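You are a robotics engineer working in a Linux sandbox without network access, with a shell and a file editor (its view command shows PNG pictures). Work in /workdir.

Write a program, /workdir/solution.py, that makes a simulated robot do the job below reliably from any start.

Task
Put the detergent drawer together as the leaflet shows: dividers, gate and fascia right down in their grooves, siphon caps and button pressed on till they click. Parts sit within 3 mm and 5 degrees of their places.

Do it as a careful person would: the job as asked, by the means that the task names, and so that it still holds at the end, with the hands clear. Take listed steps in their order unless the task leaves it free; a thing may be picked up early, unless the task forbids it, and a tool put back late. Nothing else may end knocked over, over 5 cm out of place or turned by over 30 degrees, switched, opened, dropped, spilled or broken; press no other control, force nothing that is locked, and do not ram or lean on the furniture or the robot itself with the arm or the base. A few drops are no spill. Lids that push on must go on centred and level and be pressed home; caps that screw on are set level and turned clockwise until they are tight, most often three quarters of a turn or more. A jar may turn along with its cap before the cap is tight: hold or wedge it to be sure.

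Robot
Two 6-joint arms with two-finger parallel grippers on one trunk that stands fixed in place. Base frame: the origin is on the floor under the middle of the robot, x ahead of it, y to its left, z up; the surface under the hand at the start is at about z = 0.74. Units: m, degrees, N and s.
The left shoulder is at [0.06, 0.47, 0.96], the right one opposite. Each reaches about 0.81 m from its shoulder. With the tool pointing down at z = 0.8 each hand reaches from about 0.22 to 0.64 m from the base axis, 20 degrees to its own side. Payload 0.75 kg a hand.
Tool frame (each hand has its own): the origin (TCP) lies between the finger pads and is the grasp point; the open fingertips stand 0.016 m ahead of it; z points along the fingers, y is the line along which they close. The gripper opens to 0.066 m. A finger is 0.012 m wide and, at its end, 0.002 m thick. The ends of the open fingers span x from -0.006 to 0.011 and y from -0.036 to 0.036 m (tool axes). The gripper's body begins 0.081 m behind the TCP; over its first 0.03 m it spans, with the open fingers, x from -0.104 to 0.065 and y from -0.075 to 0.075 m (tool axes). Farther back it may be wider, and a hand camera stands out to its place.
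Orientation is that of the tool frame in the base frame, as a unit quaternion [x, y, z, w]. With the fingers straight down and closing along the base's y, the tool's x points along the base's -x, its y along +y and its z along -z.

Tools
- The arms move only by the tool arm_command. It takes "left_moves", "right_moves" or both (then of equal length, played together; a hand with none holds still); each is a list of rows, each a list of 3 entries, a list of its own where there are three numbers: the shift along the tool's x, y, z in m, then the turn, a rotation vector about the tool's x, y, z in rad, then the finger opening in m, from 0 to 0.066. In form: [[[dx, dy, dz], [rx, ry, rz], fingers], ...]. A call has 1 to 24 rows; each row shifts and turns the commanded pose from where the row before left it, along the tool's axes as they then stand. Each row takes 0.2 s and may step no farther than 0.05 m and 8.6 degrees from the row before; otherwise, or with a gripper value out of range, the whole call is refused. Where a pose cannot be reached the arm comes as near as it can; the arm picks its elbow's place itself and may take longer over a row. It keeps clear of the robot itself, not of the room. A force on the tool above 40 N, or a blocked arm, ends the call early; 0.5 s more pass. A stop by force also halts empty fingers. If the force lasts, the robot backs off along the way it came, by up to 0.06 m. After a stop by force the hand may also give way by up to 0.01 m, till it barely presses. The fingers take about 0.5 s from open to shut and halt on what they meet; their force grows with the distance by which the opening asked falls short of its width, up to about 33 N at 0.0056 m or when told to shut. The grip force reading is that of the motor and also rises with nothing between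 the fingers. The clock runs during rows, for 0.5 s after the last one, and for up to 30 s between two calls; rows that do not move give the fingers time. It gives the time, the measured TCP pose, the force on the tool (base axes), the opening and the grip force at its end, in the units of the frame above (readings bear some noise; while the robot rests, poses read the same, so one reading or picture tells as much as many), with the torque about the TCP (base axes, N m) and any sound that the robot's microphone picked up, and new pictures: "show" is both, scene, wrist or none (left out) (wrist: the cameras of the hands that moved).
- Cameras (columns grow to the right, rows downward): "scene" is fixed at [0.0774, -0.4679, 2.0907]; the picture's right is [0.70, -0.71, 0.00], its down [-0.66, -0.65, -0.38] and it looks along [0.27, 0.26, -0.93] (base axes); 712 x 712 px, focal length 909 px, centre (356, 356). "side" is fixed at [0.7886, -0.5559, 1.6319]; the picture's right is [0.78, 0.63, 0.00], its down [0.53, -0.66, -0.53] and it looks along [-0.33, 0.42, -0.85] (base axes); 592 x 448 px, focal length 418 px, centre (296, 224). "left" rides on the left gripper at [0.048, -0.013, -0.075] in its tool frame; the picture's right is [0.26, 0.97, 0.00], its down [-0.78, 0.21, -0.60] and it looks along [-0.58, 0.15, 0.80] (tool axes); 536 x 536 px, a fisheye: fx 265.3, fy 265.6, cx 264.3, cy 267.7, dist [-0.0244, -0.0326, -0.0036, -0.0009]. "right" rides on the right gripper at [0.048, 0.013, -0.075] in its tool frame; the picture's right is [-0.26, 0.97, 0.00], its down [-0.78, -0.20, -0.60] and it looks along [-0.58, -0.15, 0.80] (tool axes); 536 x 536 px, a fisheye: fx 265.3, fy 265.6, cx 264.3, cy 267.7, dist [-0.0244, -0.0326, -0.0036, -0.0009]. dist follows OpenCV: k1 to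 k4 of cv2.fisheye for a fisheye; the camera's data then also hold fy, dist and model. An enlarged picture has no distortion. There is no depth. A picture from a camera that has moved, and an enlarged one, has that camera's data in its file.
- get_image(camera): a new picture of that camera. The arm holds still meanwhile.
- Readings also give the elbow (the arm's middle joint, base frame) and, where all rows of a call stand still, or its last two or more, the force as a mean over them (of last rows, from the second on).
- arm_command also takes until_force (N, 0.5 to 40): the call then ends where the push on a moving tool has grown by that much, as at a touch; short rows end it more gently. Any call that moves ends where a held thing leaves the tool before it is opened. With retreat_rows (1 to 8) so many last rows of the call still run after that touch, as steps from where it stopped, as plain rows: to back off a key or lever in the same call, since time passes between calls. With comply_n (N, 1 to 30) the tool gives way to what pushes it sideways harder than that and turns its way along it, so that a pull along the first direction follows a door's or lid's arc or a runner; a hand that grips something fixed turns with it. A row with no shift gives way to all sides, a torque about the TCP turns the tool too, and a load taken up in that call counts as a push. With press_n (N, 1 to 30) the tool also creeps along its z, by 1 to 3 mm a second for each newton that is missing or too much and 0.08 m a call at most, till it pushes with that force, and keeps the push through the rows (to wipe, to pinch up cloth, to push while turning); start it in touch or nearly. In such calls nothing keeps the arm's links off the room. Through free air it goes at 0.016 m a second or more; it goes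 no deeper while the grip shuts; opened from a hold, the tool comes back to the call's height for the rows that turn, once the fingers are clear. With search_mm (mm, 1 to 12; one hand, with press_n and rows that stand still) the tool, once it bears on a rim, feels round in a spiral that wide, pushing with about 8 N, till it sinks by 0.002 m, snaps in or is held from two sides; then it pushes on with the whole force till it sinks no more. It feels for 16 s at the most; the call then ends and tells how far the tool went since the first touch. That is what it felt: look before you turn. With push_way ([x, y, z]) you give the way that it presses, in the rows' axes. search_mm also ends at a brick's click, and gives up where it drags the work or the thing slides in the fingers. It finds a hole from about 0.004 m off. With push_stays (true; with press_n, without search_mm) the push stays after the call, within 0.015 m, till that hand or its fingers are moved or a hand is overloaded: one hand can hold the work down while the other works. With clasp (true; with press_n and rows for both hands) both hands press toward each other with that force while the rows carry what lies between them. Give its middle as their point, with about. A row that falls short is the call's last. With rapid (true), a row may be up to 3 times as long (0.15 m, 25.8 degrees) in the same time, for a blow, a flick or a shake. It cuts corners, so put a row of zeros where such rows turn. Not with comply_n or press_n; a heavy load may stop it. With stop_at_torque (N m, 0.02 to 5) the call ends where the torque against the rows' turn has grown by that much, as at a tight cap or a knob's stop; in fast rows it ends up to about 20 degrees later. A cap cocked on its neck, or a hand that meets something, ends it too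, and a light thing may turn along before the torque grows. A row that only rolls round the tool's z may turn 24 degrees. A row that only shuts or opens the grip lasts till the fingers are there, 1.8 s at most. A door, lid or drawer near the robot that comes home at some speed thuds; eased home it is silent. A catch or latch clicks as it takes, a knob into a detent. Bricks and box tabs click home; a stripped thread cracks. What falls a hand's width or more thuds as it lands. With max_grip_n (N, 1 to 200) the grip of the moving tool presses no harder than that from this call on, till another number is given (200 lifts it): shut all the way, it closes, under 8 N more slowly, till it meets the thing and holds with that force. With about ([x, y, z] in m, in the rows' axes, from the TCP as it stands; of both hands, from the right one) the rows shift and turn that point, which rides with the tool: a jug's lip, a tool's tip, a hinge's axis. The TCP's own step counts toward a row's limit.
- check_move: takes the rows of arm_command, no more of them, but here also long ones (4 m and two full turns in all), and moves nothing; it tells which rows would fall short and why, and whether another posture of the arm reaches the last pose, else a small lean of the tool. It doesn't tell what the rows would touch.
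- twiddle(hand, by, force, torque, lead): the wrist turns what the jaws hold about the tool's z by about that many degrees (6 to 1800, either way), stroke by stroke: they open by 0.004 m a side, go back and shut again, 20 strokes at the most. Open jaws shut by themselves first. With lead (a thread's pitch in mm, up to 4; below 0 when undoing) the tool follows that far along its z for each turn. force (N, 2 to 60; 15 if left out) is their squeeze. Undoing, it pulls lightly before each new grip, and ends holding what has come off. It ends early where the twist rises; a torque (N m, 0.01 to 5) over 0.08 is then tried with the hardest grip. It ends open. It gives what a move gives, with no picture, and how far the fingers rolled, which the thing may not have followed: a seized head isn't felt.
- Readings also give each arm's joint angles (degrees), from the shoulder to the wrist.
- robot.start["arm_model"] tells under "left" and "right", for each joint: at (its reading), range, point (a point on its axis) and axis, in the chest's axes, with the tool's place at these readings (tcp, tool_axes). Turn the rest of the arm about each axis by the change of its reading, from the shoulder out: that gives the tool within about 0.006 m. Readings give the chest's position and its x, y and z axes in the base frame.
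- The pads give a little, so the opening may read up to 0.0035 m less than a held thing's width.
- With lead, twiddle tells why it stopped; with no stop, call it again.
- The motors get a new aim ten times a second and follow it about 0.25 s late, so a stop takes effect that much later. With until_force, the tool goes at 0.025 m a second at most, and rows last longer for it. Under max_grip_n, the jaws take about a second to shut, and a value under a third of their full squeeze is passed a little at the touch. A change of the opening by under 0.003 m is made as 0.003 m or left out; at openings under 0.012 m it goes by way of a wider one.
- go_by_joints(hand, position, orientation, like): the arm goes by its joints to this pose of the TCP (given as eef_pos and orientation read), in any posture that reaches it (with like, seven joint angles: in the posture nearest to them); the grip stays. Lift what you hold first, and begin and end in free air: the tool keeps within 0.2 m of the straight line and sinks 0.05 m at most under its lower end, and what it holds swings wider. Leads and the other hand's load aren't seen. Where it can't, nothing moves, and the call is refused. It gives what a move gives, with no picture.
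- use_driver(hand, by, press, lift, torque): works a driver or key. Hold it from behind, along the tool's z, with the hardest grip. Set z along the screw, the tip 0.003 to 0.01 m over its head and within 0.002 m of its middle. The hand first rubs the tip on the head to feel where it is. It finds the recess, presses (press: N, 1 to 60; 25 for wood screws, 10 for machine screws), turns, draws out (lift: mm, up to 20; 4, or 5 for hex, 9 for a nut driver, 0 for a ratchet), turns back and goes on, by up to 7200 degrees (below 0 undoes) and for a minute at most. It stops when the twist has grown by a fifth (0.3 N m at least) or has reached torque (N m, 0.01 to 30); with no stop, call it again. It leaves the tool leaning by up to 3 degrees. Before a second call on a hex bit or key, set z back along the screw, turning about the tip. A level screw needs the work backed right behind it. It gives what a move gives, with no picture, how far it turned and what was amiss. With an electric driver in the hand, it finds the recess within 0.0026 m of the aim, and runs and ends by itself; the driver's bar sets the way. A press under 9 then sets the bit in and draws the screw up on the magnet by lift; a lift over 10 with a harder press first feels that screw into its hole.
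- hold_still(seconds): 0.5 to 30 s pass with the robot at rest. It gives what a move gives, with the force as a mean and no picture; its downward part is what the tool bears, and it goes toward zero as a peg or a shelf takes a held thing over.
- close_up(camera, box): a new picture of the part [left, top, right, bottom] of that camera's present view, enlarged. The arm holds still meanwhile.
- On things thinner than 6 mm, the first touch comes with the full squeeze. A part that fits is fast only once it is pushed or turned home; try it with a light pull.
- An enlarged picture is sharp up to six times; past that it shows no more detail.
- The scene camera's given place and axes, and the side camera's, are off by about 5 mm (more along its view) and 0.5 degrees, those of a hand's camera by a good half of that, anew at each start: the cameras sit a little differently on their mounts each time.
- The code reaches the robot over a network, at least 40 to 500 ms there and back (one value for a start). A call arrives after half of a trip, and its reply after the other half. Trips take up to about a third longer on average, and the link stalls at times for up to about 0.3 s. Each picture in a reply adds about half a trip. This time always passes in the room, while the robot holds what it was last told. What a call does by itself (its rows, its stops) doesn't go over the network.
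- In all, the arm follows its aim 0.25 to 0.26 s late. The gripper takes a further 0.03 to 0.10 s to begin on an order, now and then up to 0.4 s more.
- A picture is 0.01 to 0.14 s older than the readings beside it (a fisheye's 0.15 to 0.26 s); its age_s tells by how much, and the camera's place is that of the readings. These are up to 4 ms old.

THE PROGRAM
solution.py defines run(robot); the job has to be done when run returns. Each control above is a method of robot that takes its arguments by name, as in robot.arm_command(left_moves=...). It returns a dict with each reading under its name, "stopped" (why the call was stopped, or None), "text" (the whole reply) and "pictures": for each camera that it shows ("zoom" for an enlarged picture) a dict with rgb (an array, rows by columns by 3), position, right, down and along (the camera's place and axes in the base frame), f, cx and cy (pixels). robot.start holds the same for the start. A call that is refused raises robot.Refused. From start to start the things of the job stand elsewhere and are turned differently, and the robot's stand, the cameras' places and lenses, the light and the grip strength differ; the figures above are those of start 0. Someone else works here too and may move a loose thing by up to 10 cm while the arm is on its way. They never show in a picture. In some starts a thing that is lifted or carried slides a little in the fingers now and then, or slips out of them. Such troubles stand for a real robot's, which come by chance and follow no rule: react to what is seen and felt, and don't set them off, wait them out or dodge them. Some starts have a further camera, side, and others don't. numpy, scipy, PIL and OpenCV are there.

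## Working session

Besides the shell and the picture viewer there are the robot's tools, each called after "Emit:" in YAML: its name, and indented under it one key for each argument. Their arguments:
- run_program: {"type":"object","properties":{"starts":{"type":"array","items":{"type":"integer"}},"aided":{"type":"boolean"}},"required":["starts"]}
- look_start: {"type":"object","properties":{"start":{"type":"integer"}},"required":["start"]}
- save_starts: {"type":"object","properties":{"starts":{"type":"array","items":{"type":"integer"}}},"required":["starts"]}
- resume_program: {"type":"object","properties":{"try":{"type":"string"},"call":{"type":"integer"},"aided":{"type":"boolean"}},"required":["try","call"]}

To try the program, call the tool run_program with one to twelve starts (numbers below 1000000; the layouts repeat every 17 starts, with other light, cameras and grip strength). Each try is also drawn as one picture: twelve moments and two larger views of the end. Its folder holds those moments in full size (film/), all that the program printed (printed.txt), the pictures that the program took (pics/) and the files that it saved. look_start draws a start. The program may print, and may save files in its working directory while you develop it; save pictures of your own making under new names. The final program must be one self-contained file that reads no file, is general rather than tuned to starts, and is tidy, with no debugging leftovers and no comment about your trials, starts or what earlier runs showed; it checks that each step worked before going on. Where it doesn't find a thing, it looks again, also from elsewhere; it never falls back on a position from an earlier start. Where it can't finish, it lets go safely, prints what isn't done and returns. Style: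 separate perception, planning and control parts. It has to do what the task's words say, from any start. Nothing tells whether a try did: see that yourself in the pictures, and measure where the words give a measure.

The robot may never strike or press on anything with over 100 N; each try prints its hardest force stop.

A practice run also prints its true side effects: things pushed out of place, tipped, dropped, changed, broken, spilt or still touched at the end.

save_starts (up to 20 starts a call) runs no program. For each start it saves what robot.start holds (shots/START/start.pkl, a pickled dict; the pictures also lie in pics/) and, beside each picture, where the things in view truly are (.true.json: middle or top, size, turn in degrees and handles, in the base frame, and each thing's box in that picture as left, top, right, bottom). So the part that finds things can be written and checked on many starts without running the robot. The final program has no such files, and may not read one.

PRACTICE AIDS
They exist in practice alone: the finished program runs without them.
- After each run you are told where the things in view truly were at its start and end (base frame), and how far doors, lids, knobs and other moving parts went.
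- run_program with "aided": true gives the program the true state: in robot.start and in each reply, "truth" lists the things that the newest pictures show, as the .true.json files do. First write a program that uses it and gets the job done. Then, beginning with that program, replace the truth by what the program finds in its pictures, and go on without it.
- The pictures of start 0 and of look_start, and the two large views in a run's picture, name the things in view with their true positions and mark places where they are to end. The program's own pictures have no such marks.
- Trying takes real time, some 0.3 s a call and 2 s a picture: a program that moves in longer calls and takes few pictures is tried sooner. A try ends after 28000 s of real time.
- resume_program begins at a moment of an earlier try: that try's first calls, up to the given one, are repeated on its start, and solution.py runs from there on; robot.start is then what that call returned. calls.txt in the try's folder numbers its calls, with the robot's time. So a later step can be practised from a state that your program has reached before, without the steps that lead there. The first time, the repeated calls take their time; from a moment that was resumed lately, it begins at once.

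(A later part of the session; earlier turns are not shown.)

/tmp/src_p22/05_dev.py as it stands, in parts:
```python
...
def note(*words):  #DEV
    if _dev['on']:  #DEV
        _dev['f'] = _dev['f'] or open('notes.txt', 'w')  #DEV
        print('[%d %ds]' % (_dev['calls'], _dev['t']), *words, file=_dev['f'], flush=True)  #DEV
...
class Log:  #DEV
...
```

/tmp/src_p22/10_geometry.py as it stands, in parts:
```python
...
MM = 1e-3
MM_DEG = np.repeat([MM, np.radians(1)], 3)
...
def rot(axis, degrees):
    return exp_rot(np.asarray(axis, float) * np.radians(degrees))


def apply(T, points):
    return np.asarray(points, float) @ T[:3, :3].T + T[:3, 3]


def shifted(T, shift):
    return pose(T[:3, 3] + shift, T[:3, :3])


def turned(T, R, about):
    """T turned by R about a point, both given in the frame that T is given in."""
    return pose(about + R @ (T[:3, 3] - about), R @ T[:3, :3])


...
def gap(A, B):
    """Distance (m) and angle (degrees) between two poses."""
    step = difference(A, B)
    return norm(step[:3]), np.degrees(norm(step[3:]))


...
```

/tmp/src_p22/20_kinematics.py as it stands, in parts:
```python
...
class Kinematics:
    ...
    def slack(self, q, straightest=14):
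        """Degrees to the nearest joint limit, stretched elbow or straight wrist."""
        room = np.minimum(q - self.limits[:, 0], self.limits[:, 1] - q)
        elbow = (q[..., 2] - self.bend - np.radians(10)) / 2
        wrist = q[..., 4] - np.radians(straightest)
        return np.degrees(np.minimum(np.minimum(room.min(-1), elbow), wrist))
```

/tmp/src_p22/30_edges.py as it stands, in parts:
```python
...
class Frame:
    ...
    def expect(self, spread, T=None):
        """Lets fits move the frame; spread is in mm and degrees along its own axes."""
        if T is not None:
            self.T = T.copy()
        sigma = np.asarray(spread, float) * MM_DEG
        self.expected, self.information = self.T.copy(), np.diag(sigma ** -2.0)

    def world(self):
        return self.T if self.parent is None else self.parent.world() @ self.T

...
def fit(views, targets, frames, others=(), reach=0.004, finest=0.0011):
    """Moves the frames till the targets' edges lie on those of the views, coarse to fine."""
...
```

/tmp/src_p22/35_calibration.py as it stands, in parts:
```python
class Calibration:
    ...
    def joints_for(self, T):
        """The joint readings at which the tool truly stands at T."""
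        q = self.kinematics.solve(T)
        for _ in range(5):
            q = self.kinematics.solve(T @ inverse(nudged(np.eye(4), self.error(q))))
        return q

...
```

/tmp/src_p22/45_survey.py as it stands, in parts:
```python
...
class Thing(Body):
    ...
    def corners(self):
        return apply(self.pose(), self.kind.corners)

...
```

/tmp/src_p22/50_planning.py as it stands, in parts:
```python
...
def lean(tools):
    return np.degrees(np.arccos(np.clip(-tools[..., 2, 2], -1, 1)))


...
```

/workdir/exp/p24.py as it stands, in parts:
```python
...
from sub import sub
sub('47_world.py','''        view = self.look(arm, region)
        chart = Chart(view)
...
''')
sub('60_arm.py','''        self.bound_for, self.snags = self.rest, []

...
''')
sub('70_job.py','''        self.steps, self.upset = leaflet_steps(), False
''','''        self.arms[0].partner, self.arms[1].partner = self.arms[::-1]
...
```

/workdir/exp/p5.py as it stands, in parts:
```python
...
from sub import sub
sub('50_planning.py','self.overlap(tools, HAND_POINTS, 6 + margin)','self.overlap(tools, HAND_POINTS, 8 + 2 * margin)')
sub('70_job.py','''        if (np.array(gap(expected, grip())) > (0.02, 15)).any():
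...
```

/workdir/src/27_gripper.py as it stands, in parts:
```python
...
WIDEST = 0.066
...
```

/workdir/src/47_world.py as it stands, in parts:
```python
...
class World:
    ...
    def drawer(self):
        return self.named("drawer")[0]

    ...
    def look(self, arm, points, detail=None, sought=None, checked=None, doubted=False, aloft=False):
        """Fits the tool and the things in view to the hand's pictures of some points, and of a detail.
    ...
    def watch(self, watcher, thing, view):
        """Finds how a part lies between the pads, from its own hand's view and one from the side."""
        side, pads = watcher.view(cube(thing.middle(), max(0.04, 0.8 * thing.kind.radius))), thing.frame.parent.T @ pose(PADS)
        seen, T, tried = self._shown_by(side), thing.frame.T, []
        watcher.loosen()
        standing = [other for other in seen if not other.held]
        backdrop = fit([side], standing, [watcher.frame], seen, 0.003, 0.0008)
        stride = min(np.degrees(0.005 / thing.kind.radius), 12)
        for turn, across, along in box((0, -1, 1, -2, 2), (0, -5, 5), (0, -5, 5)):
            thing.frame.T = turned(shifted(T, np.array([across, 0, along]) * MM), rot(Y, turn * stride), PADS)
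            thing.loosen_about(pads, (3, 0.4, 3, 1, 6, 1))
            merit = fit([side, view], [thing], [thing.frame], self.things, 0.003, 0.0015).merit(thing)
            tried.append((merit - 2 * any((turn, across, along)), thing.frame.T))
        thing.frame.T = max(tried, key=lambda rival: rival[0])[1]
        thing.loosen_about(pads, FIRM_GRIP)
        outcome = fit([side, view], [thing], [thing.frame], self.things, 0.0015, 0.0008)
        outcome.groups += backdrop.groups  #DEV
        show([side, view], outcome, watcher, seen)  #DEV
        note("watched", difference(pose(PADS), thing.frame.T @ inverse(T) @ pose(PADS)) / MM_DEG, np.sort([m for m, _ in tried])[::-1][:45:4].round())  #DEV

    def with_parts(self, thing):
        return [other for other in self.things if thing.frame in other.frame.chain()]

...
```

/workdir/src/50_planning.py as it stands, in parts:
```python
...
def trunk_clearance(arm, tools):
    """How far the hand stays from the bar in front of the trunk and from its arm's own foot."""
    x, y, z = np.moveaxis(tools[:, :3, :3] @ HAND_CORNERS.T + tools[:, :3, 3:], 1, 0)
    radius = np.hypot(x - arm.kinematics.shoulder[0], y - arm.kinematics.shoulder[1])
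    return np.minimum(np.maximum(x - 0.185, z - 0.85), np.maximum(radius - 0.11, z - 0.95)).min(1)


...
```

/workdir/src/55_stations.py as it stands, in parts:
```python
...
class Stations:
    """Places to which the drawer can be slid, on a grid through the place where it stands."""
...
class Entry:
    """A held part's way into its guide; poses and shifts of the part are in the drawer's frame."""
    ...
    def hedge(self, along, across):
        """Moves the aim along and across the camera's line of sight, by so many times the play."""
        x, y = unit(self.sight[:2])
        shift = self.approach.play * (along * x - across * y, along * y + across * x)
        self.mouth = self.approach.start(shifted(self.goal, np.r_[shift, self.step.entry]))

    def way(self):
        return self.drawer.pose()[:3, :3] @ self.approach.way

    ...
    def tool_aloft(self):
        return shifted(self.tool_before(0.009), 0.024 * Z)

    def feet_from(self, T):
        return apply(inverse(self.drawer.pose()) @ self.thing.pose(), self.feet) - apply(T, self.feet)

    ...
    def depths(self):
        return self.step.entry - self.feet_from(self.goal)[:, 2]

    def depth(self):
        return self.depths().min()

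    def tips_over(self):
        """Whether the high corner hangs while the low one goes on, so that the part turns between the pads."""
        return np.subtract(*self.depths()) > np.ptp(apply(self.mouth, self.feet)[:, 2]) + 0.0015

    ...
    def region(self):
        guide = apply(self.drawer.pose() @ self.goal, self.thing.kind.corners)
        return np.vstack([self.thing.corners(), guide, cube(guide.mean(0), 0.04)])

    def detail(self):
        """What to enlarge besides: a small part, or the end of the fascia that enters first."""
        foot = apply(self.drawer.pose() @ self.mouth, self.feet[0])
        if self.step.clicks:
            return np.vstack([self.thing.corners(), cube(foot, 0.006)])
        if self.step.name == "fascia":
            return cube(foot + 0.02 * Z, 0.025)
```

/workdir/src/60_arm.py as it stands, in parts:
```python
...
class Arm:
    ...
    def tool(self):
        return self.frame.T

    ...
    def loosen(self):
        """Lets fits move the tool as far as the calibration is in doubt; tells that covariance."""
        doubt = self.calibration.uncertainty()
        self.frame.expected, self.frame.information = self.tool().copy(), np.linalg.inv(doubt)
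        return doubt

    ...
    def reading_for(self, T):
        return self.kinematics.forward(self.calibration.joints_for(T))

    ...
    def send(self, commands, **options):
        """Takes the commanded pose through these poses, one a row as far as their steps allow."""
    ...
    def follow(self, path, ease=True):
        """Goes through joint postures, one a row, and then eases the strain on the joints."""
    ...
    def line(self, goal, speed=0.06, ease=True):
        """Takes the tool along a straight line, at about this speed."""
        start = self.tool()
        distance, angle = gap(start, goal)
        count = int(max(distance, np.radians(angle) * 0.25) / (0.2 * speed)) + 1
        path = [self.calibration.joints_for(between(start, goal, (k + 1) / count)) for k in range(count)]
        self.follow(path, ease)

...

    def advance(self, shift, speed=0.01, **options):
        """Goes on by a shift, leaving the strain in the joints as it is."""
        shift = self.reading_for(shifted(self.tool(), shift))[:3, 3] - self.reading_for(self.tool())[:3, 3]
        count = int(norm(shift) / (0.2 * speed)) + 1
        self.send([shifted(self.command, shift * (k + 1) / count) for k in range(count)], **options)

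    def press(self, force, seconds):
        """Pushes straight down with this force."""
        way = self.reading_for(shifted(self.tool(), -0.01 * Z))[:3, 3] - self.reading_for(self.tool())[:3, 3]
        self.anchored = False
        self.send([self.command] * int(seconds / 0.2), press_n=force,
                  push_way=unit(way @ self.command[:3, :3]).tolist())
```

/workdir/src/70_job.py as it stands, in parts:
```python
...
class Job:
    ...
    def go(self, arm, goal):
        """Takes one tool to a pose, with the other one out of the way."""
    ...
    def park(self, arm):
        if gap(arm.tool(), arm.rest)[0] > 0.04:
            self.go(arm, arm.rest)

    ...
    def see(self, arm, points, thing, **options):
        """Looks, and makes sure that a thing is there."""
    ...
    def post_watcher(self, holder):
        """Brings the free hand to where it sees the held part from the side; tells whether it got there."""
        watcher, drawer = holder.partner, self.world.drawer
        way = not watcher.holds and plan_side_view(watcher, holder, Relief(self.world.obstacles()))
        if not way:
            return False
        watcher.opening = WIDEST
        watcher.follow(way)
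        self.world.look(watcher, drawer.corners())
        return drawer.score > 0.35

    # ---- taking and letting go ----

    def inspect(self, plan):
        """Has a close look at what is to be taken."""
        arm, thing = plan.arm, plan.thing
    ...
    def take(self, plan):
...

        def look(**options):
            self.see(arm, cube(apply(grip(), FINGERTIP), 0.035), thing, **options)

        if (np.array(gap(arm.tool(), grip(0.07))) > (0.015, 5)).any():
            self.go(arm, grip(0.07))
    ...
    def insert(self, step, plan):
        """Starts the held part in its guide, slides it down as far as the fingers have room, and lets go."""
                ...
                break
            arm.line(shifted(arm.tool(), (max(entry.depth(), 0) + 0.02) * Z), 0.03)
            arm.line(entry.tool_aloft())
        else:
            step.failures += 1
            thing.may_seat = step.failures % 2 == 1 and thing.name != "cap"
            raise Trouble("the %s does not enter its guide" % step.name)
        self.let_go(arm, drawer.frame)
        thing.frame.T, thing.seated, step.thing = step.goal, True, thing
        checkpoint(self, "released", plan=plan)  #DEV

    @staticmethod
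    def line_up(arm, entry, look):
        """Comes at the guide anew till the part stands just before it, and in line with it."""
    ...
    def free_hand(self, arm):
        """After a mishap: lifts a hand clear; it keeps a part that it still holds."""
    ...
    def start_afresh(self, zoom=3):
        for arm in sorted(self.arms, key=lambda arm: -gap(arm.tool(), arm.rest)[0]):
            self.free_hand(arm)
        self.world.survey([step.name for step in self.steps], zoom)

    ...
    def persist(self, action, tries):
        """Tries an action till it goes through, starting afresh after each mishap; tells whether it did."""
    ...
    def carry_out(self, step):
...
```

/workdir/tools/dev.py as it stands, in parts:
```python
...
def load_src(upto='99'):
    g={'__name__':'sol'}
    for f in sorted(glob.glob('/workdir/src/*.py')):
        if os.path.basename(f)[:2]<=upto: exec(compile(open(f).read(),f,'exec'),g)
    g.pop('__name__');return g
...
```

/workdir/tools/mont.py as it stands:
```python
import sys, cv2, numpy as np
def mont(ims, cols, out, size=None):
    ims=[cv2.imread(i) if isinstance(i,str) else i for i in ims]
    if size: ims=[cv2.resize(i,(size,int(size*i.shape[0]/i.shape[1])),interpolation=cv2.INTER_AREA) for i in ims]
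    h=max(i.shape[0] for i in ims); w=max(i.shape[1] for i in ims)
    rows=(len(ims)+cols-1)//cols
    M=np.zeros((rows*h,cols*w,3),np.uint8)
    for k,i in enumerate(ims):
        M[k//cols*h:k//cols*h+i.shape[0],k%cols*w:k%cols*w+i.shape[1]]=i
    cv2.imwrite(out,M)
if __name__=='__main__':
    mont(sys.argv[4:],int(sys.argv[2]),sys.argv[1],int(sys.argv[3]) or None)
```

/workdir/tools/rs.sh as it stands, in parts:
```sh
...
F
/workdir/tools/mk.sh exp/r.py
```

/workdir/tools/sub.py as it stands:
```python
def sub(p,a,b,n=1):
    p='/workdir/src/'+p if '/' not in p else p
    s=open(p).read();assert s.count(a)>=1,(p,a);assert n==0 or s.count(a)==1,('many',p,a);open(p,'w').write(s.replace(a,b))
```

```bash
cd /workdir && cp -r src /tmp/src_p24 && cat > /tmp/p25.py <<'E'
import sys;sys.path.insert(0,'/workdir/tools')
from sub import sub
sub('50_planning.py','''    return np.minimum(np.maximum(x - 0.185, z - 0.85), np.maximum(radius - 0.11, z - 0.95)).min(1)''',
'''    bar = np.minimum(np.maximum(x - 0.185, z - 0.85), np.maximum(x - 0.13, z - 0.92))
    return np.minimum(bar, np.maximum(radius - 0.11, z - 0.95)).min(1)''')
sub('47_world.py','''        watcher.loosen()
        standing = [other for other in seen if not other.held]
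        backdrop = fit([side], standing, [watcher.frame], seen, 0.003, 0.0008)
''','''        watcher.frame.expect(MM_DEG * (3, 3, 3, 1, 1, 1))
        backdrop = fit([side], self.with_parts(self.drawer), [watcher.frame], seen, 0.006, 0.0008)  #DEV
''')
sub('47_world.py','tried.append((merit - 2 * any((turn, across, along)), thing.frame.T))','tried.append((merit - 4 * any((turn, across, along)), thing.frame.T))')
sub('70_job.py','''        watcher.opening = WIDEST
        watcher.follow(way)
        self.world.look(watcher, drawer.corners())
''','''        watcher.opening = WIDEST
        try:
            watcher.follow(way)
        except Trouble as trouble:
            note("watcher stopped", trouble)  #DEV
            self.free_hand(watcher)
            return False
        self.world.look(watcher, drawer.corners())
''')
sub('70_job.py','''        def look(**options):
            views = self.see(arm, entry.region(), drawer, detail=entry.detail(), **options)
            if watched:
''','''        def look(**options):
            views = self.see(arm, entry.region(), drawer, detail=entry.detail(), **options)
            if watched and entry.depth() < 0.01:
''')
sub('70_job.py','''        thing.frame.T, thing.seated, step.thing = step.goal, True, thing
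''','''        thing.frame.T, thing.seated, step.thing = step.goal, True, thing
        self.park(arm.partner)
''')
sub('70_job.py','key=lambda arm: -gap(arm.tool(), arm.rest)[0]):','key=lambda arm: -arm.tool()[2, 3]):')
sub('60_arm.py','''    def advance(self, shift, speed=0.01, **options):
        """Goes on by a shift, leaving the strain in the joints as it is."""
        shift = self.reading_for(shifted(self.tool(), shift))[:3, 3] - self.reading_for(self.tool())[:3, 3]
        count = int(norm(shift) / (0.2 * speed)) + 1
        self.send([shifted(self.command, shift * (k + 1) / count) for k in range(count)], **options)
''','''    def as_read(self, shift):
        return self.reading_for(shifted(self.tool(), shift))[:3, 3] - self.reading_for(self.tool())[:3, 3]

    def advance(self, shift, speed=0.01):
        """Goes on by a shift, leaving the strain in the joints as it is."""
        shift = self.as_read(shift)
        count = int(norm(shift) / (0.2 * speed)) + 1
        self.send([shifted(self.command, shift * (k + 1) / count) for k in range(count)])

    def wiggle(self, shift, point, degrees):
        """Goes on by a shift while it turns to and fro about the upright through a point of the tool."""
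        shift, about, turns = self.as_read(shift), apply(self.command, point), (1, 1, -1, -1) * 2 + (0.5, 0)
        self.send([shifted(turned(self.command, rot(Z, degrees * turn), about), shift * min(k + 1, 4) / 4)
                   for k, turn in enumerate(turns)])
''')
sub('60_arm.py','''        way = self.reading_for(shifted(self.tool(), -0.01 * Z))[:3, 3] - self.reading_for(self.tool())[:3, 3]
''','''        way = self.as_read(-0.01 * Z)
''')
E
python3 /tmp/p25.py; sed -n 10,32p src/30_edges.py; grep -n "def loosen" -A8 src/45_survey.py src/25_shapes.py src/30_edges.py | head -40; grep -n "advance(" src/*.py
```

```text
class Frame:
    """A pose relative to a parent frame (or the room), with how well it is known."""

    def __init__(self, T, parent=None, spread=None):
        self.T, self.parent = T.copy(), parent
        self.expected, self.information = None, None
        if spread is not None:
            self.expect(spread)

    def expect(self, spread, T=None):
        """Lets fits move the frame; spread is in mm and degrees along its own axes."""
        if T is not None:
            self.T = T.copy()
        sigma = np.asarray(spread, float) * MM_DEG
        self.expected, self.information = self.T.copy(), np.diag(sigma ** -2.0)

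    def world(self):
        return self.T if self.parent is None else self.parent.world() @ self.T

    def chain(self):
        return [self] + (self.parent.chain() if self.parent else [])


src/45_survey.py:35:    def loosen(self, shift, tilt, lift, turn):
src/45_survey.py-36-        """Lets fits move it about its middle: mm sideways, degrees of tilt, mm up, degrees round z."""
src/45_survey.py-37-        self.loosen_about(pose(self.middle()), (shift, shift, lift, tilt, tilt, turn))
src/45_survey.py-38-
src/45_survey.py:39:    def loosen_about(self, pivot, spread):
src/45_survey.py-40-        """Lets fits move it, by so many mm and degrees, along and about the axes of a pose."""
src/45_survey.py-41-        self.frame.expect(np.ones(6))
src/45_survey.py-42-        R, arm = pivot[:3, :3].T @ self.pose()[:3, :3], apply(inverse(self.pose()), pivot[:3, 3])
src/45_survey.py-43-        at_pivot = np.block([[R, R @ np.cross(np.eye(3), arm).T], [np.zeros((3, 3)), R]])
src/45_survey.py-44-        self.frame.information = at_pivot.T @ np.diag((np.array(spread) * MM_DEG) ** -2.0) @ at_pivot
src/45_survey.py-45-
src/45_survey.py-46-    def lies(self):
src/45_survey.py-47-        return self.frame.parent is None and abs(self.pose()[2, 2]) < 0.8
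src/60_arm.py:143:    def advance(self, shift, speed=0.01):
src/70_job.py:252:        arm.advance(entry.way() * (entry.feet_from(entry.mouth)[0, 2] + entry.approach.depth) / -entry.approach.way[2])
src/70_job.py:256:                arm.advance(-0.003 * Z)
src/70_job.py:267:            arm.advance(Z * min(rise + entry.depth() - step.entry, 0))
src/70_job.py:315:        arm.advance(0.05 * Z, 0.05)
```

```bash
cd /workdir && cat > /tmp/p26.py <<'E'
import sys;sys.path.insert(0,'/workdir/tools')
from sub import sub
sub('47_world.py','watcher.frame.expect(MM_DEG * (3, 3, 3, 1, 1, 1))','watcher.frame.expect((3, 3, 3, 1, 1, 1))')
sub('47_world.py','[watcher.frame], seen, 0.006, 0.0008)  #DEV','[watcher.frame], seen, 0.006, 0.0008)')
E
python3 /tmp/p26.py
cat > exp/e30.py <<'E'
WATCH_FROM = 99
class Trial(Job):
    def insert(self, step, plan):
        if step.name in ("short divider", "gate") and not getattr(step, 'tried', 0):
            step.tried = 1
            arm, thing, drawer = plan.arm, plan.thing, self.world.drawer
            entry = Entry(step, plan, drawer)
            def look(**options):
                self.see(arm, entry.region(), drawer, detail=entry.detail(), **options)
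            def state():
                return (entry.feet_from(entry.goal) - step.entry * Z).ravel() / MM
            self.go(arm, entry.tool_aloft())
            for k in range(5):
                look(sought=drawer, aloft=True)
                if gap(thing.frame.T, thing.as_gripped)[1] > 10 or Stations(self.world).crowding[Stations(self.world).here] >= 100: break
                entry.hedge(0, 0)
                self.line_up(arm, entry, look)
                pre = state()
                arm.advance(entry.way() * (entry.feet_from(entry.mouth)[0, 2] + entry.approach.depth) / -entry.approach.way[2])
                look(sought=drawer)
                out = [state()]
                pivot = apply(thing.frame.T, entry.feet[0])
                for least in (-0.001, 0.0025):
                    if entry.depth() < 0.002 and entry.depths().max() > least and not entry.tips_over():
                        arm.wiggle(entry.way() * 0.003, pivot, 2.5)
                        look(sought=drawer)
                        out.append(state())
                note("TRIAL", step.name[:4], k, pre.round(1), '|', ' | '.join(str(o.round(1)) for o in out), round(gap(thing.frame.T, thing.as_gripped)[1], 1))
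                arm.line(shifted(arm.tool(), (max(entry.depth(), 0) + 0.02) * Z), 0.03)
                arm.line(entry.tool_aloft())
        Job.insert(self, step, plan)
def run(robot):
    robot=Log(robot);J=Trial(robot);J.steps[4:]=J.steps[4:]
    J.persist(J.prepare,3)
    for step in J.steps[:4]:
        if not J.persist(lambda: J.carry_out(step), 3): break
E
tools/mk.sh exp/e30.py; rm -rf runs/034_* runs/036_* runs/037_start5[2578] runs/037_start6[01]; df -h . | tail -1
```

```text
/dev/vda        252G  5.8G   76G   8% /
```

Emit:
run_program:
  starts: [52,57,74,80,82,50,58,101]

```text
start 52: the program ran to its end; ended at 1646 s after 762 calls; force stops 0; side effects: none; picture: runs/041_start52/film.png
truly, at the start (base frame, m): detergent drawer middle [0.469, -0.045, 0.764], turned 58.0 degrees; long divider middle [0.574, -0.352, 0.771], turned -99.0 degrees; short divider middle [0.55, 0.217, 0.771], turned -88.0 degrees; short divider middle [0.553, 0.152, 0.771], turned -88.0 degrees; liquid gate middle [0.442, 0.18, 0.776], turned -88.0 degrees; softener cover middle [0.495, -0.339, 0.759], turned -99.0 degrees; drawer fascia middle [0.498, 0.283, 0.784], turned -88.0 degrees; siphon cap middle [0.372, -0.262, 0.754], turned 176.0 degrees; siphon cap middle [0.386, -0.297, 0.757], turned 26.0 degrees; release button middle [0.355, -0.371, 0.754], turned -66.0 degrees; divider board middle [0.5, 0.22, 0.75], turned -88.0 degrees; siphon board middle [0.49, -0.338, 0.751], turned -99.0 degrees
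truly, at the end (base frame, m): detergent drawer middle [0.37, -0.055, 0.764], turned -101.0 degrees; long divider middle [0.37, -0.055, 0.766], turned -101.0 degrees; short divider middle [0.391, -0.098, 0.766], turned 80.0 degrees; short divider middle [0.405, -0.025, 0.766], turned 80.0 degrees; liquid gate middle [0.344, -0.04, 0.771], turned 79.0 degrees; softener cover middle [0.495, -0.339, 0.759], turned -99.0 degrees; drawer fascia middle [0.498, 0.281, 0.784], turned -88.0 degrees; siphon cap middle [0.372, -0.262, 0.754], turned 178.0 degrees; siphon cap middle [0.386, -0.297, 0.757], turned 26.0 degrees; release button middle [0.355, -0.371, 0.754], turned -66.0 degrees; divider board middle [0.5, 0.218, 0.75], turned -88.0 degrees; siphon board middle [0.49, -0.338, 0.751], turned -99.0 degrees; drawer leaflet middle [0.783, -0.132, 0.873], turned -87.0 degrees
the short divider does not enter its guide
the short divider does not enter its guide
the gate does not enter its guide

start 57: the program ran to its end; ended at 1295 s after 753 calls; force stops 0; side effects: none; picture: runs/041_start57/film.png
truly, at the start (base frame, m): detergent drawer middle [0.455, -0.014, 0.764], turned -157.0 degrees; long divider middle [0.522, -0.376, 0.771], turned 84.0 degrees; short divider middle [0.533, 0.214, 0.771], turned -90.0 degrees; short divider middle [0.533, 0.149, 0.771], turned -90.0 degrees; liquid gate middle [0.423, 0.182, 0.776], turned -90.0 degrees; softener cover middle [0.472, -0.315, 0.759], turned -100.0 degrees; drawer fascia middle [0.508, 0.248, 0.784], turned 95.0 degrees; siphon cap middle [0.376, -0.264, 0.757], turned -16.0 degrees; siphon cap middle [0.4, -0.333, 0.757], turned -97.0 degrees; release button middle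 [0.382, -0.403, 0.757], turned -134.0 degrees; divider board middle [0.483, 0.219, 0.75], turned -90.0 degrees; siphon board middle [0.467, -0.314, 0.751], turned -100.0 degrees
truly, at the end (base frame, m): detergent drawer middle [0.478, -0.012, 0.764], turned -177.0 degrees; long divider middle [0.478, -0.012, 0.766], turned -177.0 degrees; short divider middle [0.442, -0.043, 0.766], turned -176.0 degrees; short divider middle [0.516, -0.039, 0.766], turned -176.0 degrees; liquid gate middle [0.487, 0.016, 0.771], turned 3.0 degrees; softener cover middle [0.472, -0.315, 0.759], turned -100.0 degrees; drawer fascia middle [0.423, 0.378, 0.775], turned -91.0 degrees; siphon cap middle [0.375, -0.265, 0.757], turned -132.0 degrees; siphon cap middle [0.399, -0.332, 0.757], turned 160.0 degrees; release button middle [0.382, -0.404, 0.757], turned -150.0 degrees; divider board middle [0.483, 0.219, 0.75], turned -90.0 degrees; drawer leaflet middle [0.771, -0.085, 0.873], turned -90.0 degrees; siphon board middle [0.467, -0.315, 0.751], turned -100.0 degrees
the short divider does not enter its guide
the short divider does not enter its guide
the gate does not enter its guide

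start 74: the program ran to its end; ended at 1582 s after 791 calls; force stops 0; side effects: none; picture: runs/041_start74/film.png
truly, at the start (base frame, m): detergent drawer middle [0.455, -0.014, 0.764], turned -157.0 degrees; long divider middle [0.522, -0.376, 0.771], turned 84.0 degrees; short divider middle [0.533, 0.214, 0.771], turned -90.0 degrees; short divider middle [0.533, 0.149, 0.771], turned -90.0 degrees; liquid gate middle [0.423, 0.182, 0.776], turned -90.0 degrees; softener cover middle [0.472, -0.315, 0.759], turned -100.0 degrees; drawer fascia middle [0.508, 0.248, 0.784], turned 95.0 degrees; siphon cap middle [0.376, -0.264, 0.757], turned -16.0 degrees; siphon cap middle [0.4, -0.333, 0.757], turned -97.0 degrees; release button middle [0.382, -0.403, 0.757], turned -134.0 degrees; divider board middle [0.483, 0.219, 0.75], turned -90.0 degrees; siphon board middle [0.467, -0.314, 0.751], turned -100.0 degrees
truly, at the end (base frame, m): detergent drawer middle [0.446, -0.022, 0.764], turned -163.0 degrees; long divider middle [0.446, -0.022, 0.766], turned -163.0 degrees; short divider middle [0.418, -0.06, 0.766], turned -163.0 degrees; short divider middle [0.488, -0.039, 0.766], turned -163.0 degrees; liquid gate middle [0.447, 0.008, 0.771], turned 18.0 degrees; softener cover middle [0.472, -0.315, 0.759], turned -100.0 degrees; drawer fascia middle [0.422, 0.395, 0.775], turned -90.0 degrees; siphon cap middle [0.377, -0.263, 0.757], turned 50.0 degrees; siphon cap middle [0.402, -0.333, 0.757], turned -17.0 degrees; release button middle [0.382, -0.403, 0.757], turned -150.0 degrees; divider board middle [0.486, 0.217, 0.75], turned -90.0 degrees; drawer leaflet middle [0.771, -0.085, 0.873], turned -90.0 degrees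; siphon board middle [0.467, -0.314, 0.751], turned -100.0 degrees
the short divider does not enter its guide
the short divider does not enter its guide
the gate does not enter its guide

start 80: the program ran to its end; ended at 1450 s after 765 calls; force stops 0; side effects: none; picture: runs/041_start80/film.png
truly, at the start (base frame, m): detergent drawer middle [0.432, -0.045, 0.764], turned -161.0 degrees; long divider middle [0.51, -0.375, 0.771], turned -97.0 degrees; short divider middle [0.455, 0.22, 0.771], turned -96.0 degrees; short divider middle [0.447, 0.155, 0.771], turned -96.0 degrees; liquid gate middle [0.342, 0.199, 0.776], turned -96.0 degrees; softener cover middle [0.431, -0.366, 0.759], turned -97.0 degrees; drawer fascia middle [0.412, 0.292, 0.784], turned -96.0 degrees; siphon cap middle [0.393, -0.259, 0.757], turned -11.0 degrees; siphon cap middle [0.311, -0.288, 0.756], turned 157.0 degrees; release button middle [0.346, -0.475, 0.757], turned -44.0 degrees; divider board middle [0.405, 0.23, 0.75], turned -96.0 degrees; siphon board middle [0.426, -0.365, 0.751], turned -97.0 degrees; drawer leaflet middle [0.716, -0.056, 0.873], turned -84.0 degrees
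truly, at the end (base frame, m): detergent drawer middle [0.42, -0.048, 0.764], turned -175.0 degrees; long divider middle [0.419, -0.048, 0.766], turned -175.0 degrees; short divider middle [0.384, -0.079, 0.766], turned 5.0 degrees; short divider middle [0.458, -0.073, 0.766], turned -175.0 degrees; liquid gate middle [0.428, -0.019, 0.771], turned 4.0 degrees; softener cover middle [0.432, -0.366, 0.759], turned -97.0 degrees; drawer fascia middle [0.412, 0.292, 0.784], turned -96.0 degrees; siphon cap middle [0.395, -0.259, 0.757], turned 4.0 degrees; siphon cap middle [0.311, -0.287, 0.756], turned 154.0 degrees; release button middle [0.347, -0.476, 0.757], turned -43.0 degrees; divider board middle [0.405, 0.23, 0.75], turned -96.0 degrees; drawer leaflet middle [0.716, -0.056, 0.873], turned -84.0 degrees; siphon board middle [0.427, -0.365, 0.751], turned -97.0 degrees
the short divider does not enter its guide
the short divider does not enter its guide
the gate does not enter its guide

start 82: the program ran to its end; ended at 1182 s after 567 calls; force stops 0; side effects: none; picture: runs/041_start82/film.png
truly, at the start (base frame, m): detergent drawer middle [0.561, -0.127, 0.764], turned -165.0 degrees; long divider middle [0.629, -0.443, 0.771], turned -94.0 degrees; short divider middle [0.591, 0.116, 0.771], turned -92.0 degrees; short divider middle [0.589, 0.051, 0.771], turned -92.0 degrees; liquid gate middle [0.48, 0.086, 0.776], turned -92.0 degrees; softener cover middle [0.549, -0.437, 0.759], turned -94.0 degrees; drawer fascia middle [0.566, 0.29, 0.754], turned 67.0 degrees; siphon cap middle [0.41, -0.364, 0.748], turned 176.0 degrees; siphon cap middle [0.473, -0.431, 0.769], turned -94.0 degrees; release button middle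 [0.518, -0.584, 0.748], turned -16.0 degrees; divider board middle [0.541, 0.122, 0.75], turned -92.0 degrees
truly, at the end (base frame, m): detergent drawer middle [0.472, -0.059, 0.764], turned 180.0 degrees; long divider middle [0.472, -0.059, 0.766], turned 180.0 degrees; short divider middle [0.508, -0.087, 0.766], turned -1.0 degrees; short divider middle [0.434, -0.087, 0.766], turned -1.0 degrees; liquid gate middle [0.482, -0.031, 0.771], turned -180.0 degrees; softener cover middle [0.549, -0.437, 0.759], turned -94.0 degrees; drawer fascia middle [0.567, 0.29, 0.749], turned 63.0 degrees; siphon cap middle [0.41, -0.364, 0.748], turned 176.0 degrees; siphon cap middle [0.473, -0.431, 0.769], turned -94.0 degrees; release button middle [0.518, -0.584, 0.748], turned -16.0 degrees; divider board middle [0.539, 0.116, 0.75], turned -92.0 degrees; drawer leaflet middle [0.834, -0.21, 0.873], turned -83.0 degrees; siphon board middle [0.544, -0.437, 0.751], turned -94.0 degrees
the short divider does not enter its guide
the gate does not enter its guide

start 50: the program ran to its end; ended at 1011 s after 473 calls; force stops 0; side effects: dd cross1 is still touched; picture: runs/041_start50/film.png
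truly, at the start (base frame, m): detergent drawer middle [0.448, -0.152, 0.764], turned 139.0 degrees; long divider middle [0.52, -0.438, 0.771], turned -90.0 degrees; short divider middle [0.504, 0.108, 0.771], turned -94.0 degrees; short divider middle [0.499, 0.044, 0.771], turned -94.0 degrees; liquid gate middle [0.392, 0.084, 0.776], turned -94.0 degrees; softener cover middle [0.44, -0.438, 0.759], turned -90.0 degrees; drawer fascia middle [0.457, 0.213, 0.784], turned 96.0 degrees; siphon cap middle [0.303, -0.318, 0.748], turned -167.0 degrees; siphon cap middle [0.335, -0.431, 0.757], turned 164.0 degrees; release button middle [0.339, -0.551, 0.757], turned 83.0 degrees; siphon board middle [0.435, -0.438, 0.751], turned -90.0 degrees; drawer leaflet middle [0.716, -0.246, 0.873], turned -84.0 degrees; divider board middle [0.455, 0.117, 0.75], turned -94.0 degrees
truly, at the end (base frame, m): detergent drawer middle [0.407, -0.061, 0.764], turned 2.0 degrees; long divider middle [0.407, -0.062, 0.766], turned 2.0 degrees; short divider middle [0.37, -0.035, 0.766], turned -178.0 degrees; short divider middle [0.45, -0.067, 0.809], turned -178.0 degrees; liquid gate middle [0.392, 0.084, 0.776], turned -94.0 degrees; softener cover middle [0.44, -0.438, 0.759], turned -90.0 degrees; drawer fascia middle [0.458, 0.213, 0.784], turned 96.0 degrees; siphon cap middle [0.303, -0.317, 0.748], turned -167.0 degrees; siphon cap middle [0.335, -0.429, 0.757], turned 78.0 degrees; release button middle [0.339, -0.551, 0.757], turned 84.0 degrees; divider board middle [0.455, 0.117, 0.75], turned -94.0 degrees; drawer leaflet middle [0.716, -0.246, 0.873], turned -84.0 degrees; siphon board middle [0.435, -0.438, 0.751], turned -90.0 degrees
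the short divider does not enter its guide
the left arm cannot go that way
the left arm cannot go that way
the left arm cannot go that way

start 58: the program ran to its end; ended at 1388 s after 756 calls; force stops 0; side effects: none; picture: runs/041_start58/film.png
truly, at the start (base frame, m): detergent drawer middle [0.451, -0.022, 0.764], turned 8.0 degrees; long divider middle [0.583, -0.301, 0.771], turned -86.0 degrees; short divider middle [0.516, 0.27, 0.771], turned -78.0 degrees; short divider middle [0.529, 0.206, 0.771], turned -78.0 degrees; liquid gate middle [0.415, 0.215, 0.776], turned -78.0 degrees; softener cover middle [0.513, -0.195, 0.759], turned 88.0 degrees; drawer fascia middle [0.453, 0.326, 0.784], turned -78.0 degrees; siphon cap middle [0.366, -0.212, 0.755], turned -173.0 degrees; siphon cap middle [0.403, -0.278, 0.757], turned 19.0 degrees; release button middle [0.407, -0.35, 0.757], turned 91.0 degrees; divider board middle [0.466, 0.264, 0.75], turned -78.0 degrees; yellow t-shirt middle [0.725, 0.514, 0.775], its own corners (two of the hem, then the upper outer ends) [[0.73, 0.594, 0.742], [0.748, 0.518, 0.741], [0.627, 0.497, 0.741], [0.798, 0.574, 0.743]], the middle of its top edge [0.672, 0.422, 0.742], 17% lying open; siphon board middle [0.498, -0.307, 0.751], turned -86.0 degrees
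truly, at the end (base frame, m): detergent drawer middle [0.403, -0.01, 0.764], turned 74.0 degrees; long divider middle [0.403, -0.01, 0.766], turned 74.0 degrees; short divider middle [0.386, 0.035, 0.766], turned 73.0 degrees; short divider middle [0.366, -0.037, 0.766], turned -106.0 degrees; liquid gate middle [0.427, -0.027, 0.771], turned 74.0 degrees; softener cover middle [0.513, -0.195, 0.759], turned 88.0 degrees; drawer fascia middle [0.453, 0.326, 0.784], turned -78.0 degrees; siphon cap middle [0.366, -0.212, 0.755], turned -171.0 degrees; siphon cap middle [0.405, -0.278, 0.757], turned 7.0 degrees; release button middle [0.407, -0.35, 0.757], turned 92.0 degrees; siphon board middle [0.498, -0.307, 0.751], turned -86.0 degrees; divider board middle [0.466, 0.265, 0.75], turned -78.0 degrees; drawer leaflet middle [0.786, 0.029, 0.873], turned -79.0 degrees
the short divider does not enter its guide
the short divider does not enter its guide
the gate does not enter its guide

start 101: the program ran to its end; ended at 1315 s after 584 calls; force stops 0; side effects: none; picture: runs/041_start101/film.png
truly, at the start (base frame, m): detergent drawer middle [0.448, -0.152, 0.764], turned 139.0 degrees; long divider middle [0.52, -0.438, 0.771], turned -90.0 degrees; short divider middle [0.504, 0.108, 0.771], turned -94.0 degrees; short divider middle [0.499, 0.044, 0.771], turned -94.0 degrees; liquid gate middle [0.392, 0.084, 0.776], turned -94.0 degrees; softener cover middle [0.44, -0.438, 0.759], turned -90.0 degrees; drawer fascia middle [0.457, 0.213, 0.784], turned 96.0 degrees; siphon cap middle [0.303, -0.318, 0.748], turned -167.0 degrees; siphon cap middle [0.335, -0.431, 0.757], turned 164.0 degrees; release button middle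 [0.339, -0.551, 0.757], turned 83.0 degrees; divider board middle [0.455, 0.117, 0.75], turned -94.0 degrees; siphon board middle [0.435, -0.438, 0.751], turned -90.0 degrees
truly, at the end (base frame, m): detergent drawer middle [0.395, -0.063, 0.764], turned 4.0 degrees; long divider middle [0.394, -0.063, 0.766], turned 4.0 degrees; short divider middle [0.357, -0.037, 0.766], turned -176.0 degrees; short divider middle [0.431, -0.032, 0.766], turned -177.0 degrees; liquid gate middle [0.386, -0.092, 0.771], turned -176.0 degrees; softener cover middle [0.44, -0.438, 0.759], turned -90.0 degrees; drawer fascia middle [0.458, 0.213, 0.784], turned 97.0 degrees; siphon cap middle [0.303, -0.318, 0.748], turned -167.0 degrees; siphon cap middle [0.335, -0.429, 0.757], turned 78.0 degrees; release button middle [0.339, -0.551, 0.757], turned 84.0 degrees; divider board middle [0.455, 0.117, 0.75], turned -94.0 degrees; drawer leaflet middle [0.716, -0.246, 0.873], turned -84.0 degrees; siphon board middle [0.435, -0.438, 0.751], turned -90.0 degrees
the short divider does not enter its guide
the short divider does not enter its guide
```

```bash
cd /workdir; for r in runs/041*; do echo $r; grep TRIAL $r/notes.txt | sed -e 's/^\[[0-9]* [0-9]*s\] TRIAL//' -e 's/  */ /g' -e 's/\[ /[/g' | awk -F'|' '{ if (NF>2) print; else n++ } END {print "  direct:", n}'; done
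```

```text
runs/041_start101
 shor 3 [0.6 4.8 2.4 0.8 4.6 7.4] | [-0. -2.2 -7.2 0.1 -2.5 -1.5] | [0.1 -2.6 -11.4 0.1 -3.1 -4.7] 6.5
 shor 4 [0.2 5.4 2.3 -0.2 5.1 7.8] | [0.4 -2.2 -7.3 0.1 -2.5 -1.6] | [-0.4 -0.4 -11.1 -0.3 -1. -3.2] 2.9
 shor 1 [-0.6 -4.6 1.5 -0.6 -4.4 6.2] | [0.2 0.6 -4.8 -0.1 0.8 -0.1] | [0.1 -0. -3.6 0.1 0.2 1.3] | [0.2 -0. -3.3 0.3 0.2 1.8] 3.6
 shor 2 [-0.8 -4.5 1.6 -0.8 -4.3 6.2] | [-0.2 0.8 -4.1 -0.3 1. 0.4] | [0.1 0.4 -5.2 -0.2 0.6 -0.7] | [0.5 -1.8 -3.6 0.5 -1.5 2. ] 3.1
  direct: 4
runs/041_start50
 shor 0 [0.7 -4.4 3.3 0.6 -4.3 7.6] | [-0.1 0.4 -4.6 -0.7 0.5 -0.4] | [0.8 -1.6 -3.9 -0.3 -1.3 1. ] | [-0.3 0.1 -7.7 -0.2 0.3 -3.5] 0.3
 shor 3 [-0.1 -5.1 2.9 -0.2 -4.9 7.6] | [-0. 0.6 -5.8 -0.9 0.8 -1.8] | [0.3 -0.7 -5.4 -0.4 -0.5 -0.7] | [-0.1 -0.6 -6.4 0.2 -0.3 -1.5] 0.3
 shor 4 [-0.1 -2.7 1.4 -0.3 -2.5 5.7] | [0.1 0.1 -0.2 -0.1 0.4 5.3] | [-0. 1.1 -5.7 0.5 1.5 0.3] | [-0.1 1.1 -8. 0.9 1.5 -1.8] 1.6
  direct: 7
runs/041_start52
 shor 0 [-0.1 -4.6 1.7 0.1 -4.4 6.2] | [-0.2 0. -5.8 0.5 0.2 -1.1] | [-0.5 -0.2 -7.4 0.3 0.1 -2.5] 2.2
 shor 3 [-0.8 -5. 2.2 -0.6 -4.8 7.5] | [-0.2 0. -6. 0.3 0.3 -0.6] | [-0.8 -0.5 -8.2 0.3 -0.2 -3.1] 2.2
  direct: 11
runs/041_start57
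 shor 0 [0.2 5.1 3.4 0.1 4.9 8.1] | [-0.2 -0.2 -4.6 0.5 -0.5 0.4] | [-0.1 0.8 -7.3 -0.3 0.6 -2.5] 1.0
 shor 1 [-0.1 5. 2.5 -0.3 4.8 7. ] | [0.2 -0.6 -5.4 0.7 -0.8 -0.6] | [-0.7 0.4 -5.9 -0.7 0.2 -0.8] | [-0.7 0.4 -5.8 -0.9 0.1 -0.4] 1.1
 shor 2 [0.1 4.7 2.4 -0.2 4.4 7.1] | [-0. -0.5 -4.8 0.3 -0.8 0.2] | [-0.1 0.5 -5.6 -1. 0.2 0.1] | [-0.2 0.4 -5.8 -0.8 0.1 -0.5] 1.2
 shor 3 [0.1 5. 3.2 -0. 4.7 7.9] | [0.2 -0.8 -5. 0.5 -1. -0.1] | [0.4 -0.7 -6. -0.8 -1. -0.7] | [0.2 -0.7 -4.7 -1.4 -1.1 1.2] 1.3
  direct: 10
runs/041_start58
 shor 1 [-0.1 5.3 2.6 0.1 4.8 9.6] | [0.3 0.3 -6. 0.9 0.1 -1.1] | [-0.1 0.6 -9.3 0. 0.4 -5.2] 0.7
 shor 3 [0. 4.6 2.2 -0. 4.3 7.1] | [-0.7 0.1 -6.1 -1.7 -0. -1.9] | [-0.1 0.2 -8.5 -1.3 0.1 -4.5] 1.4
 gate 0 [-0. -4.2 2.5 0. -4. 6.8] | [0.3 -0.6 -6.8 1.1 -0.4 -2. ] | [0.4 -0.9 -6.7 0.9 -0.7 -1.7] | [-5.7 -1.7 -0.6 -5.4 -1.4 4.9] 0.9
 gate 1 [0.2 -4.1 1.6 -0.1 -3.8 6.2] | [0.2 -0.7 -6.4 0.6 -0.4 -1.4] | [0.6 -0.4 -5.5 0.6 -0.2 -0.7] | [0.5 -0.9 -7.2 0.8 -0.6 -2. ] 0.9
 gate 2 [0.3 -4.3 2.4 0.2 -4. 7.2] | [0.3 -0.5 -6.6 0.5 -0.3 -1.5] | [0.6 -0.8 -5.4 1.1 -0.5 -0.3] | [0.4 -0.6 -7.1 0.5 -0.3 -2.1] 0.7
  direct: 10
runs/041_start74
 shor 0 [0.4 5.3 3.3 0.4 5.1 7.9] | [0. -0. -5.8 1. -0.2 -1.3] | [-0.8 1.6 -3.8 -0.3 1.4 1.2] | [-0.6 0.9 -7.2 -0.7 0.7 -2.2] 1.7
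 shor 1 [0.2 5.2 3.5 0.2 4.9 8.8] | [0.1 -0.1 -5.5 1.1 -0.3 -0.3] | [-0.9 0.8 -3.8 -0. 0.5 1.6] | [-0.7 0.8 -6.8 -0.6 0.5 -1.2] 1.3
 shor 2 [0. 4.4 3. 0.1 4.3 7.3] | [0. -0.3 -5.7 0.7 -0.5 -1.3] | [-0.1 0.9 -6.6 -0.6 0.7 -1.6] | [0.1 0.3 -6.8 -0.8 0.1 -1.8] 1.5
 shor 4 [0.5 -3.4 2.1 0.4 -3.2 7.3] | [0.5 -1.2 -7.6 -0.3 -0.9 -1.8] | [0.1 -2. -9.9 -0.2 -1.6 -3.2] 1.2
  direct: 9
runs/041_start80
  direct: 15
runs/041_start82
 shor 0 [-0.5 -4. 3.7 -0.4 -3.8 8.4] | [-1.4 -0.2 -4.1 -0.5 0.1 1.1] | [-0.6 -1.4 -6.6 0.6 -1.1 -1.4] | [-0.2 -1.7 -6.9 0.2 -1.5 -2. ] 0.8
 gate 1 [-0.2 4.6 2.8 -0.2 4.4 6.4] | [1.6 0.9 -1.5 2. 0.7 2.8] | [-3.7 1. 4. -3.9 0.8 8.6] 0.3
 gate 2 [-0. 6.2 2.9 -0.2 6. 7.7] | [0.3 2.4 -2. 0.1 2.1 3.6] | [-4.6 0. 0.9 -7.7 -0.2 5. ] 1.6
 gate 3 [0.8 4.9 1.6 0.6 4.7 6.4] | [0.7 1.7 -3.1 0.4 1.4 1.8] | [-2.2 -1.9 5.4 -4.6 -2.2 9.9] 1.8
 gate 4 [0.1 4.3 1.9 0.2 4.1 6.6] | [0.2 1.9 -6.6 -1.5 1.7 -1.8] | [-5.6 -2.9 -0.1 -8.3 -3. 2.6] 5.0
  direct: 1
```

```bash
cd /workdir && tail -22 runs/041_start50/notes.txt | cut -c1-200; grep -n "checkpoint" runs/041_start50/notes.txt | tail
```

```text
[462 989s] look 168 [ 0.03 -0.01 -0.04  0.08 -0.01  0.03] drawe:0.69 long :0.47 short:0.41
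[462 989s] rel [-0.33 -3.29 -1.2  -0.45 -3.47  3.23] 5.0
[464 993s] look 169 [ 0.01  0.   -0.03 -0.05 -0.06 -0.03] drawe:0.68 long :0.47 short:0.42
[464 993s] rel [-0.32 -3.8  -1.47  0.04 -4.07  3.87] 5.9
[467 998s]   in hand [0. 0. 0. 0. 0. 0.]
[467 998s] look 170 [-0.03 -0.05 -0.11  0.07 -0.06  0.04] drawe:0.67 long :0.79 short:0.27 short:0.51
[467 998s] rel [-2.14 10.37 29.77 -2.43 10.21 33.89] 15.1
[468 1003s]   aim [ 0.   -0.19  0.79  0.33  0.16 -0.28] [-8.5  9.4  0.2]
[469 1003s] look 171 [ 0.23  0.22  0.02 -0.04  0.02 -0.04] drawe:0.69 long :0.68 short:0.38 short:0.50
[469 1003s] rel [ 2.18  6.92  6.54  1.84  6.76 10.63] 1.4
[470 1006s]   aim [ 0.01 -0.22 -0.38 -0.34 -0.03  0.38] [-8.1 10.2  0.6]
[471 1006s] look 172 [ 0.08  0.06  0.19  0.04 -0.02 -0.03] drawe:0.69 long :0.57 short:0.40 short:0.47
[471 1006s] rel [2.42 4.01 3.14 2.58 3.8  7.96] 0.4
[473 1010s]   in hand [0. 0. 0. 0. 0. 0.]
[473 1010s] look 173 [-0.03  0.02 -0.   -0.04  0.06 -0.01] drawe:0.69 long :0.46 short:0.40
[473 1010s] rel [ 5.39 -3.14 -2.14  5.66 -3.6   4.8 ] 5.0
[473 1010s] TROUBLE the left arm cannot go that way
[473 1010s] checkpoint trouble
[473 1010s] TROUBLE the left arm cannot go that way
[473 1010s] checkpoint trouble
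[473 1010s] TROUBLE the left arm cannot go that way
[473 1010s] checkpoint trouble
55:[51 124s] checkpoint done long divider
127:[133 331s] checkpoint hover
283:[258 538s] checkpoint trouble
297:[272 582s] checkpoint hover
324:[291 620s] checkpoint released
336:[305 653s] checkpoint done short divider
411:[388 851s] checkpoint hover
526:[473 1010s] checkpoint trouble
528:[473 1010s] checkpoint trouble
530:[473 1010s] checkpoint trouble
```

```bash
cd /workdir && cat > exp/t2.py <<'E'
import sys;sys.path.insert(0,'tools')
from dev import *
G=load_src();globals().update(G)
class Trial(Job): pass
G['Trial']=Trial
J,ex=state(G,'041_start50',473)
a=J.arms[0];print(np.degrees(a.q),np.degrees(a.kinematics.limits).T,a.kinematics.slack(a.q,9),a.tool()[:3,3],lean(a.tool()))
for h in (0,.01,.02,.04,.06,.1):
    q=a.calibration.joints_for(shifted(a.tool(),h*Z));print(h,np.degrees(q),a.kinematics.slack(q,9))
E
tail -8 tools/dev.py; python3 exp/t2.py
```

```text
        while s.L[s.i][0]!=name: s.i+=1
        r=dict(s.L[s.i][2]);p=dict(r['pictures'][key]);p['rgb']=cv2.imread(s.files[s.i])[:,:,::-1].copy();r['pictures']={key:p};return r
    def get_image(s,camera): return s.nxt('get_image',camera)
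    def close_up(s,camera,box): return s.nxt('close_up','zoom')
def state(G,run,call):
    class R:
        Refused=KeyError
    return G['restore'](R(),'/workdir/runs/%s/state%03d.pkl'%(run,call))
[ -50.44   65.53   27.39  -12.49   68.96 -138.3 ] [[-175. -104.    2. -175. -105. -175.]
 [ 175.   70.  178.  175.  126.  175.]] 3.0749747764190634 [ 0.45 -0.07  0.84] 24.27450196431203
0 [ -50.44   65.53   27.39  -12.49   68.96 -138.3 ] 3.0749686681705595
0.01 [ -50.43   65.32   25.89  -12.35   70.6  -138.77] 2.325196249880598
0.02 [ -50.43   65.36   23.91  -12.19   72.48 -139.3 ] 1.33569604315246
0.04 [ -50.44   65.14   20.55  -11.93   75.93 -140.25] -0.34304207953038957
0.06 [ -50.43   63.28   20.55  -11.82   77.73 -140.73] -0.34304207953038957
0.1 [ -50.43   59.63   20.55  -11.65   81.26 -141.66] -0.34304207953038957
```

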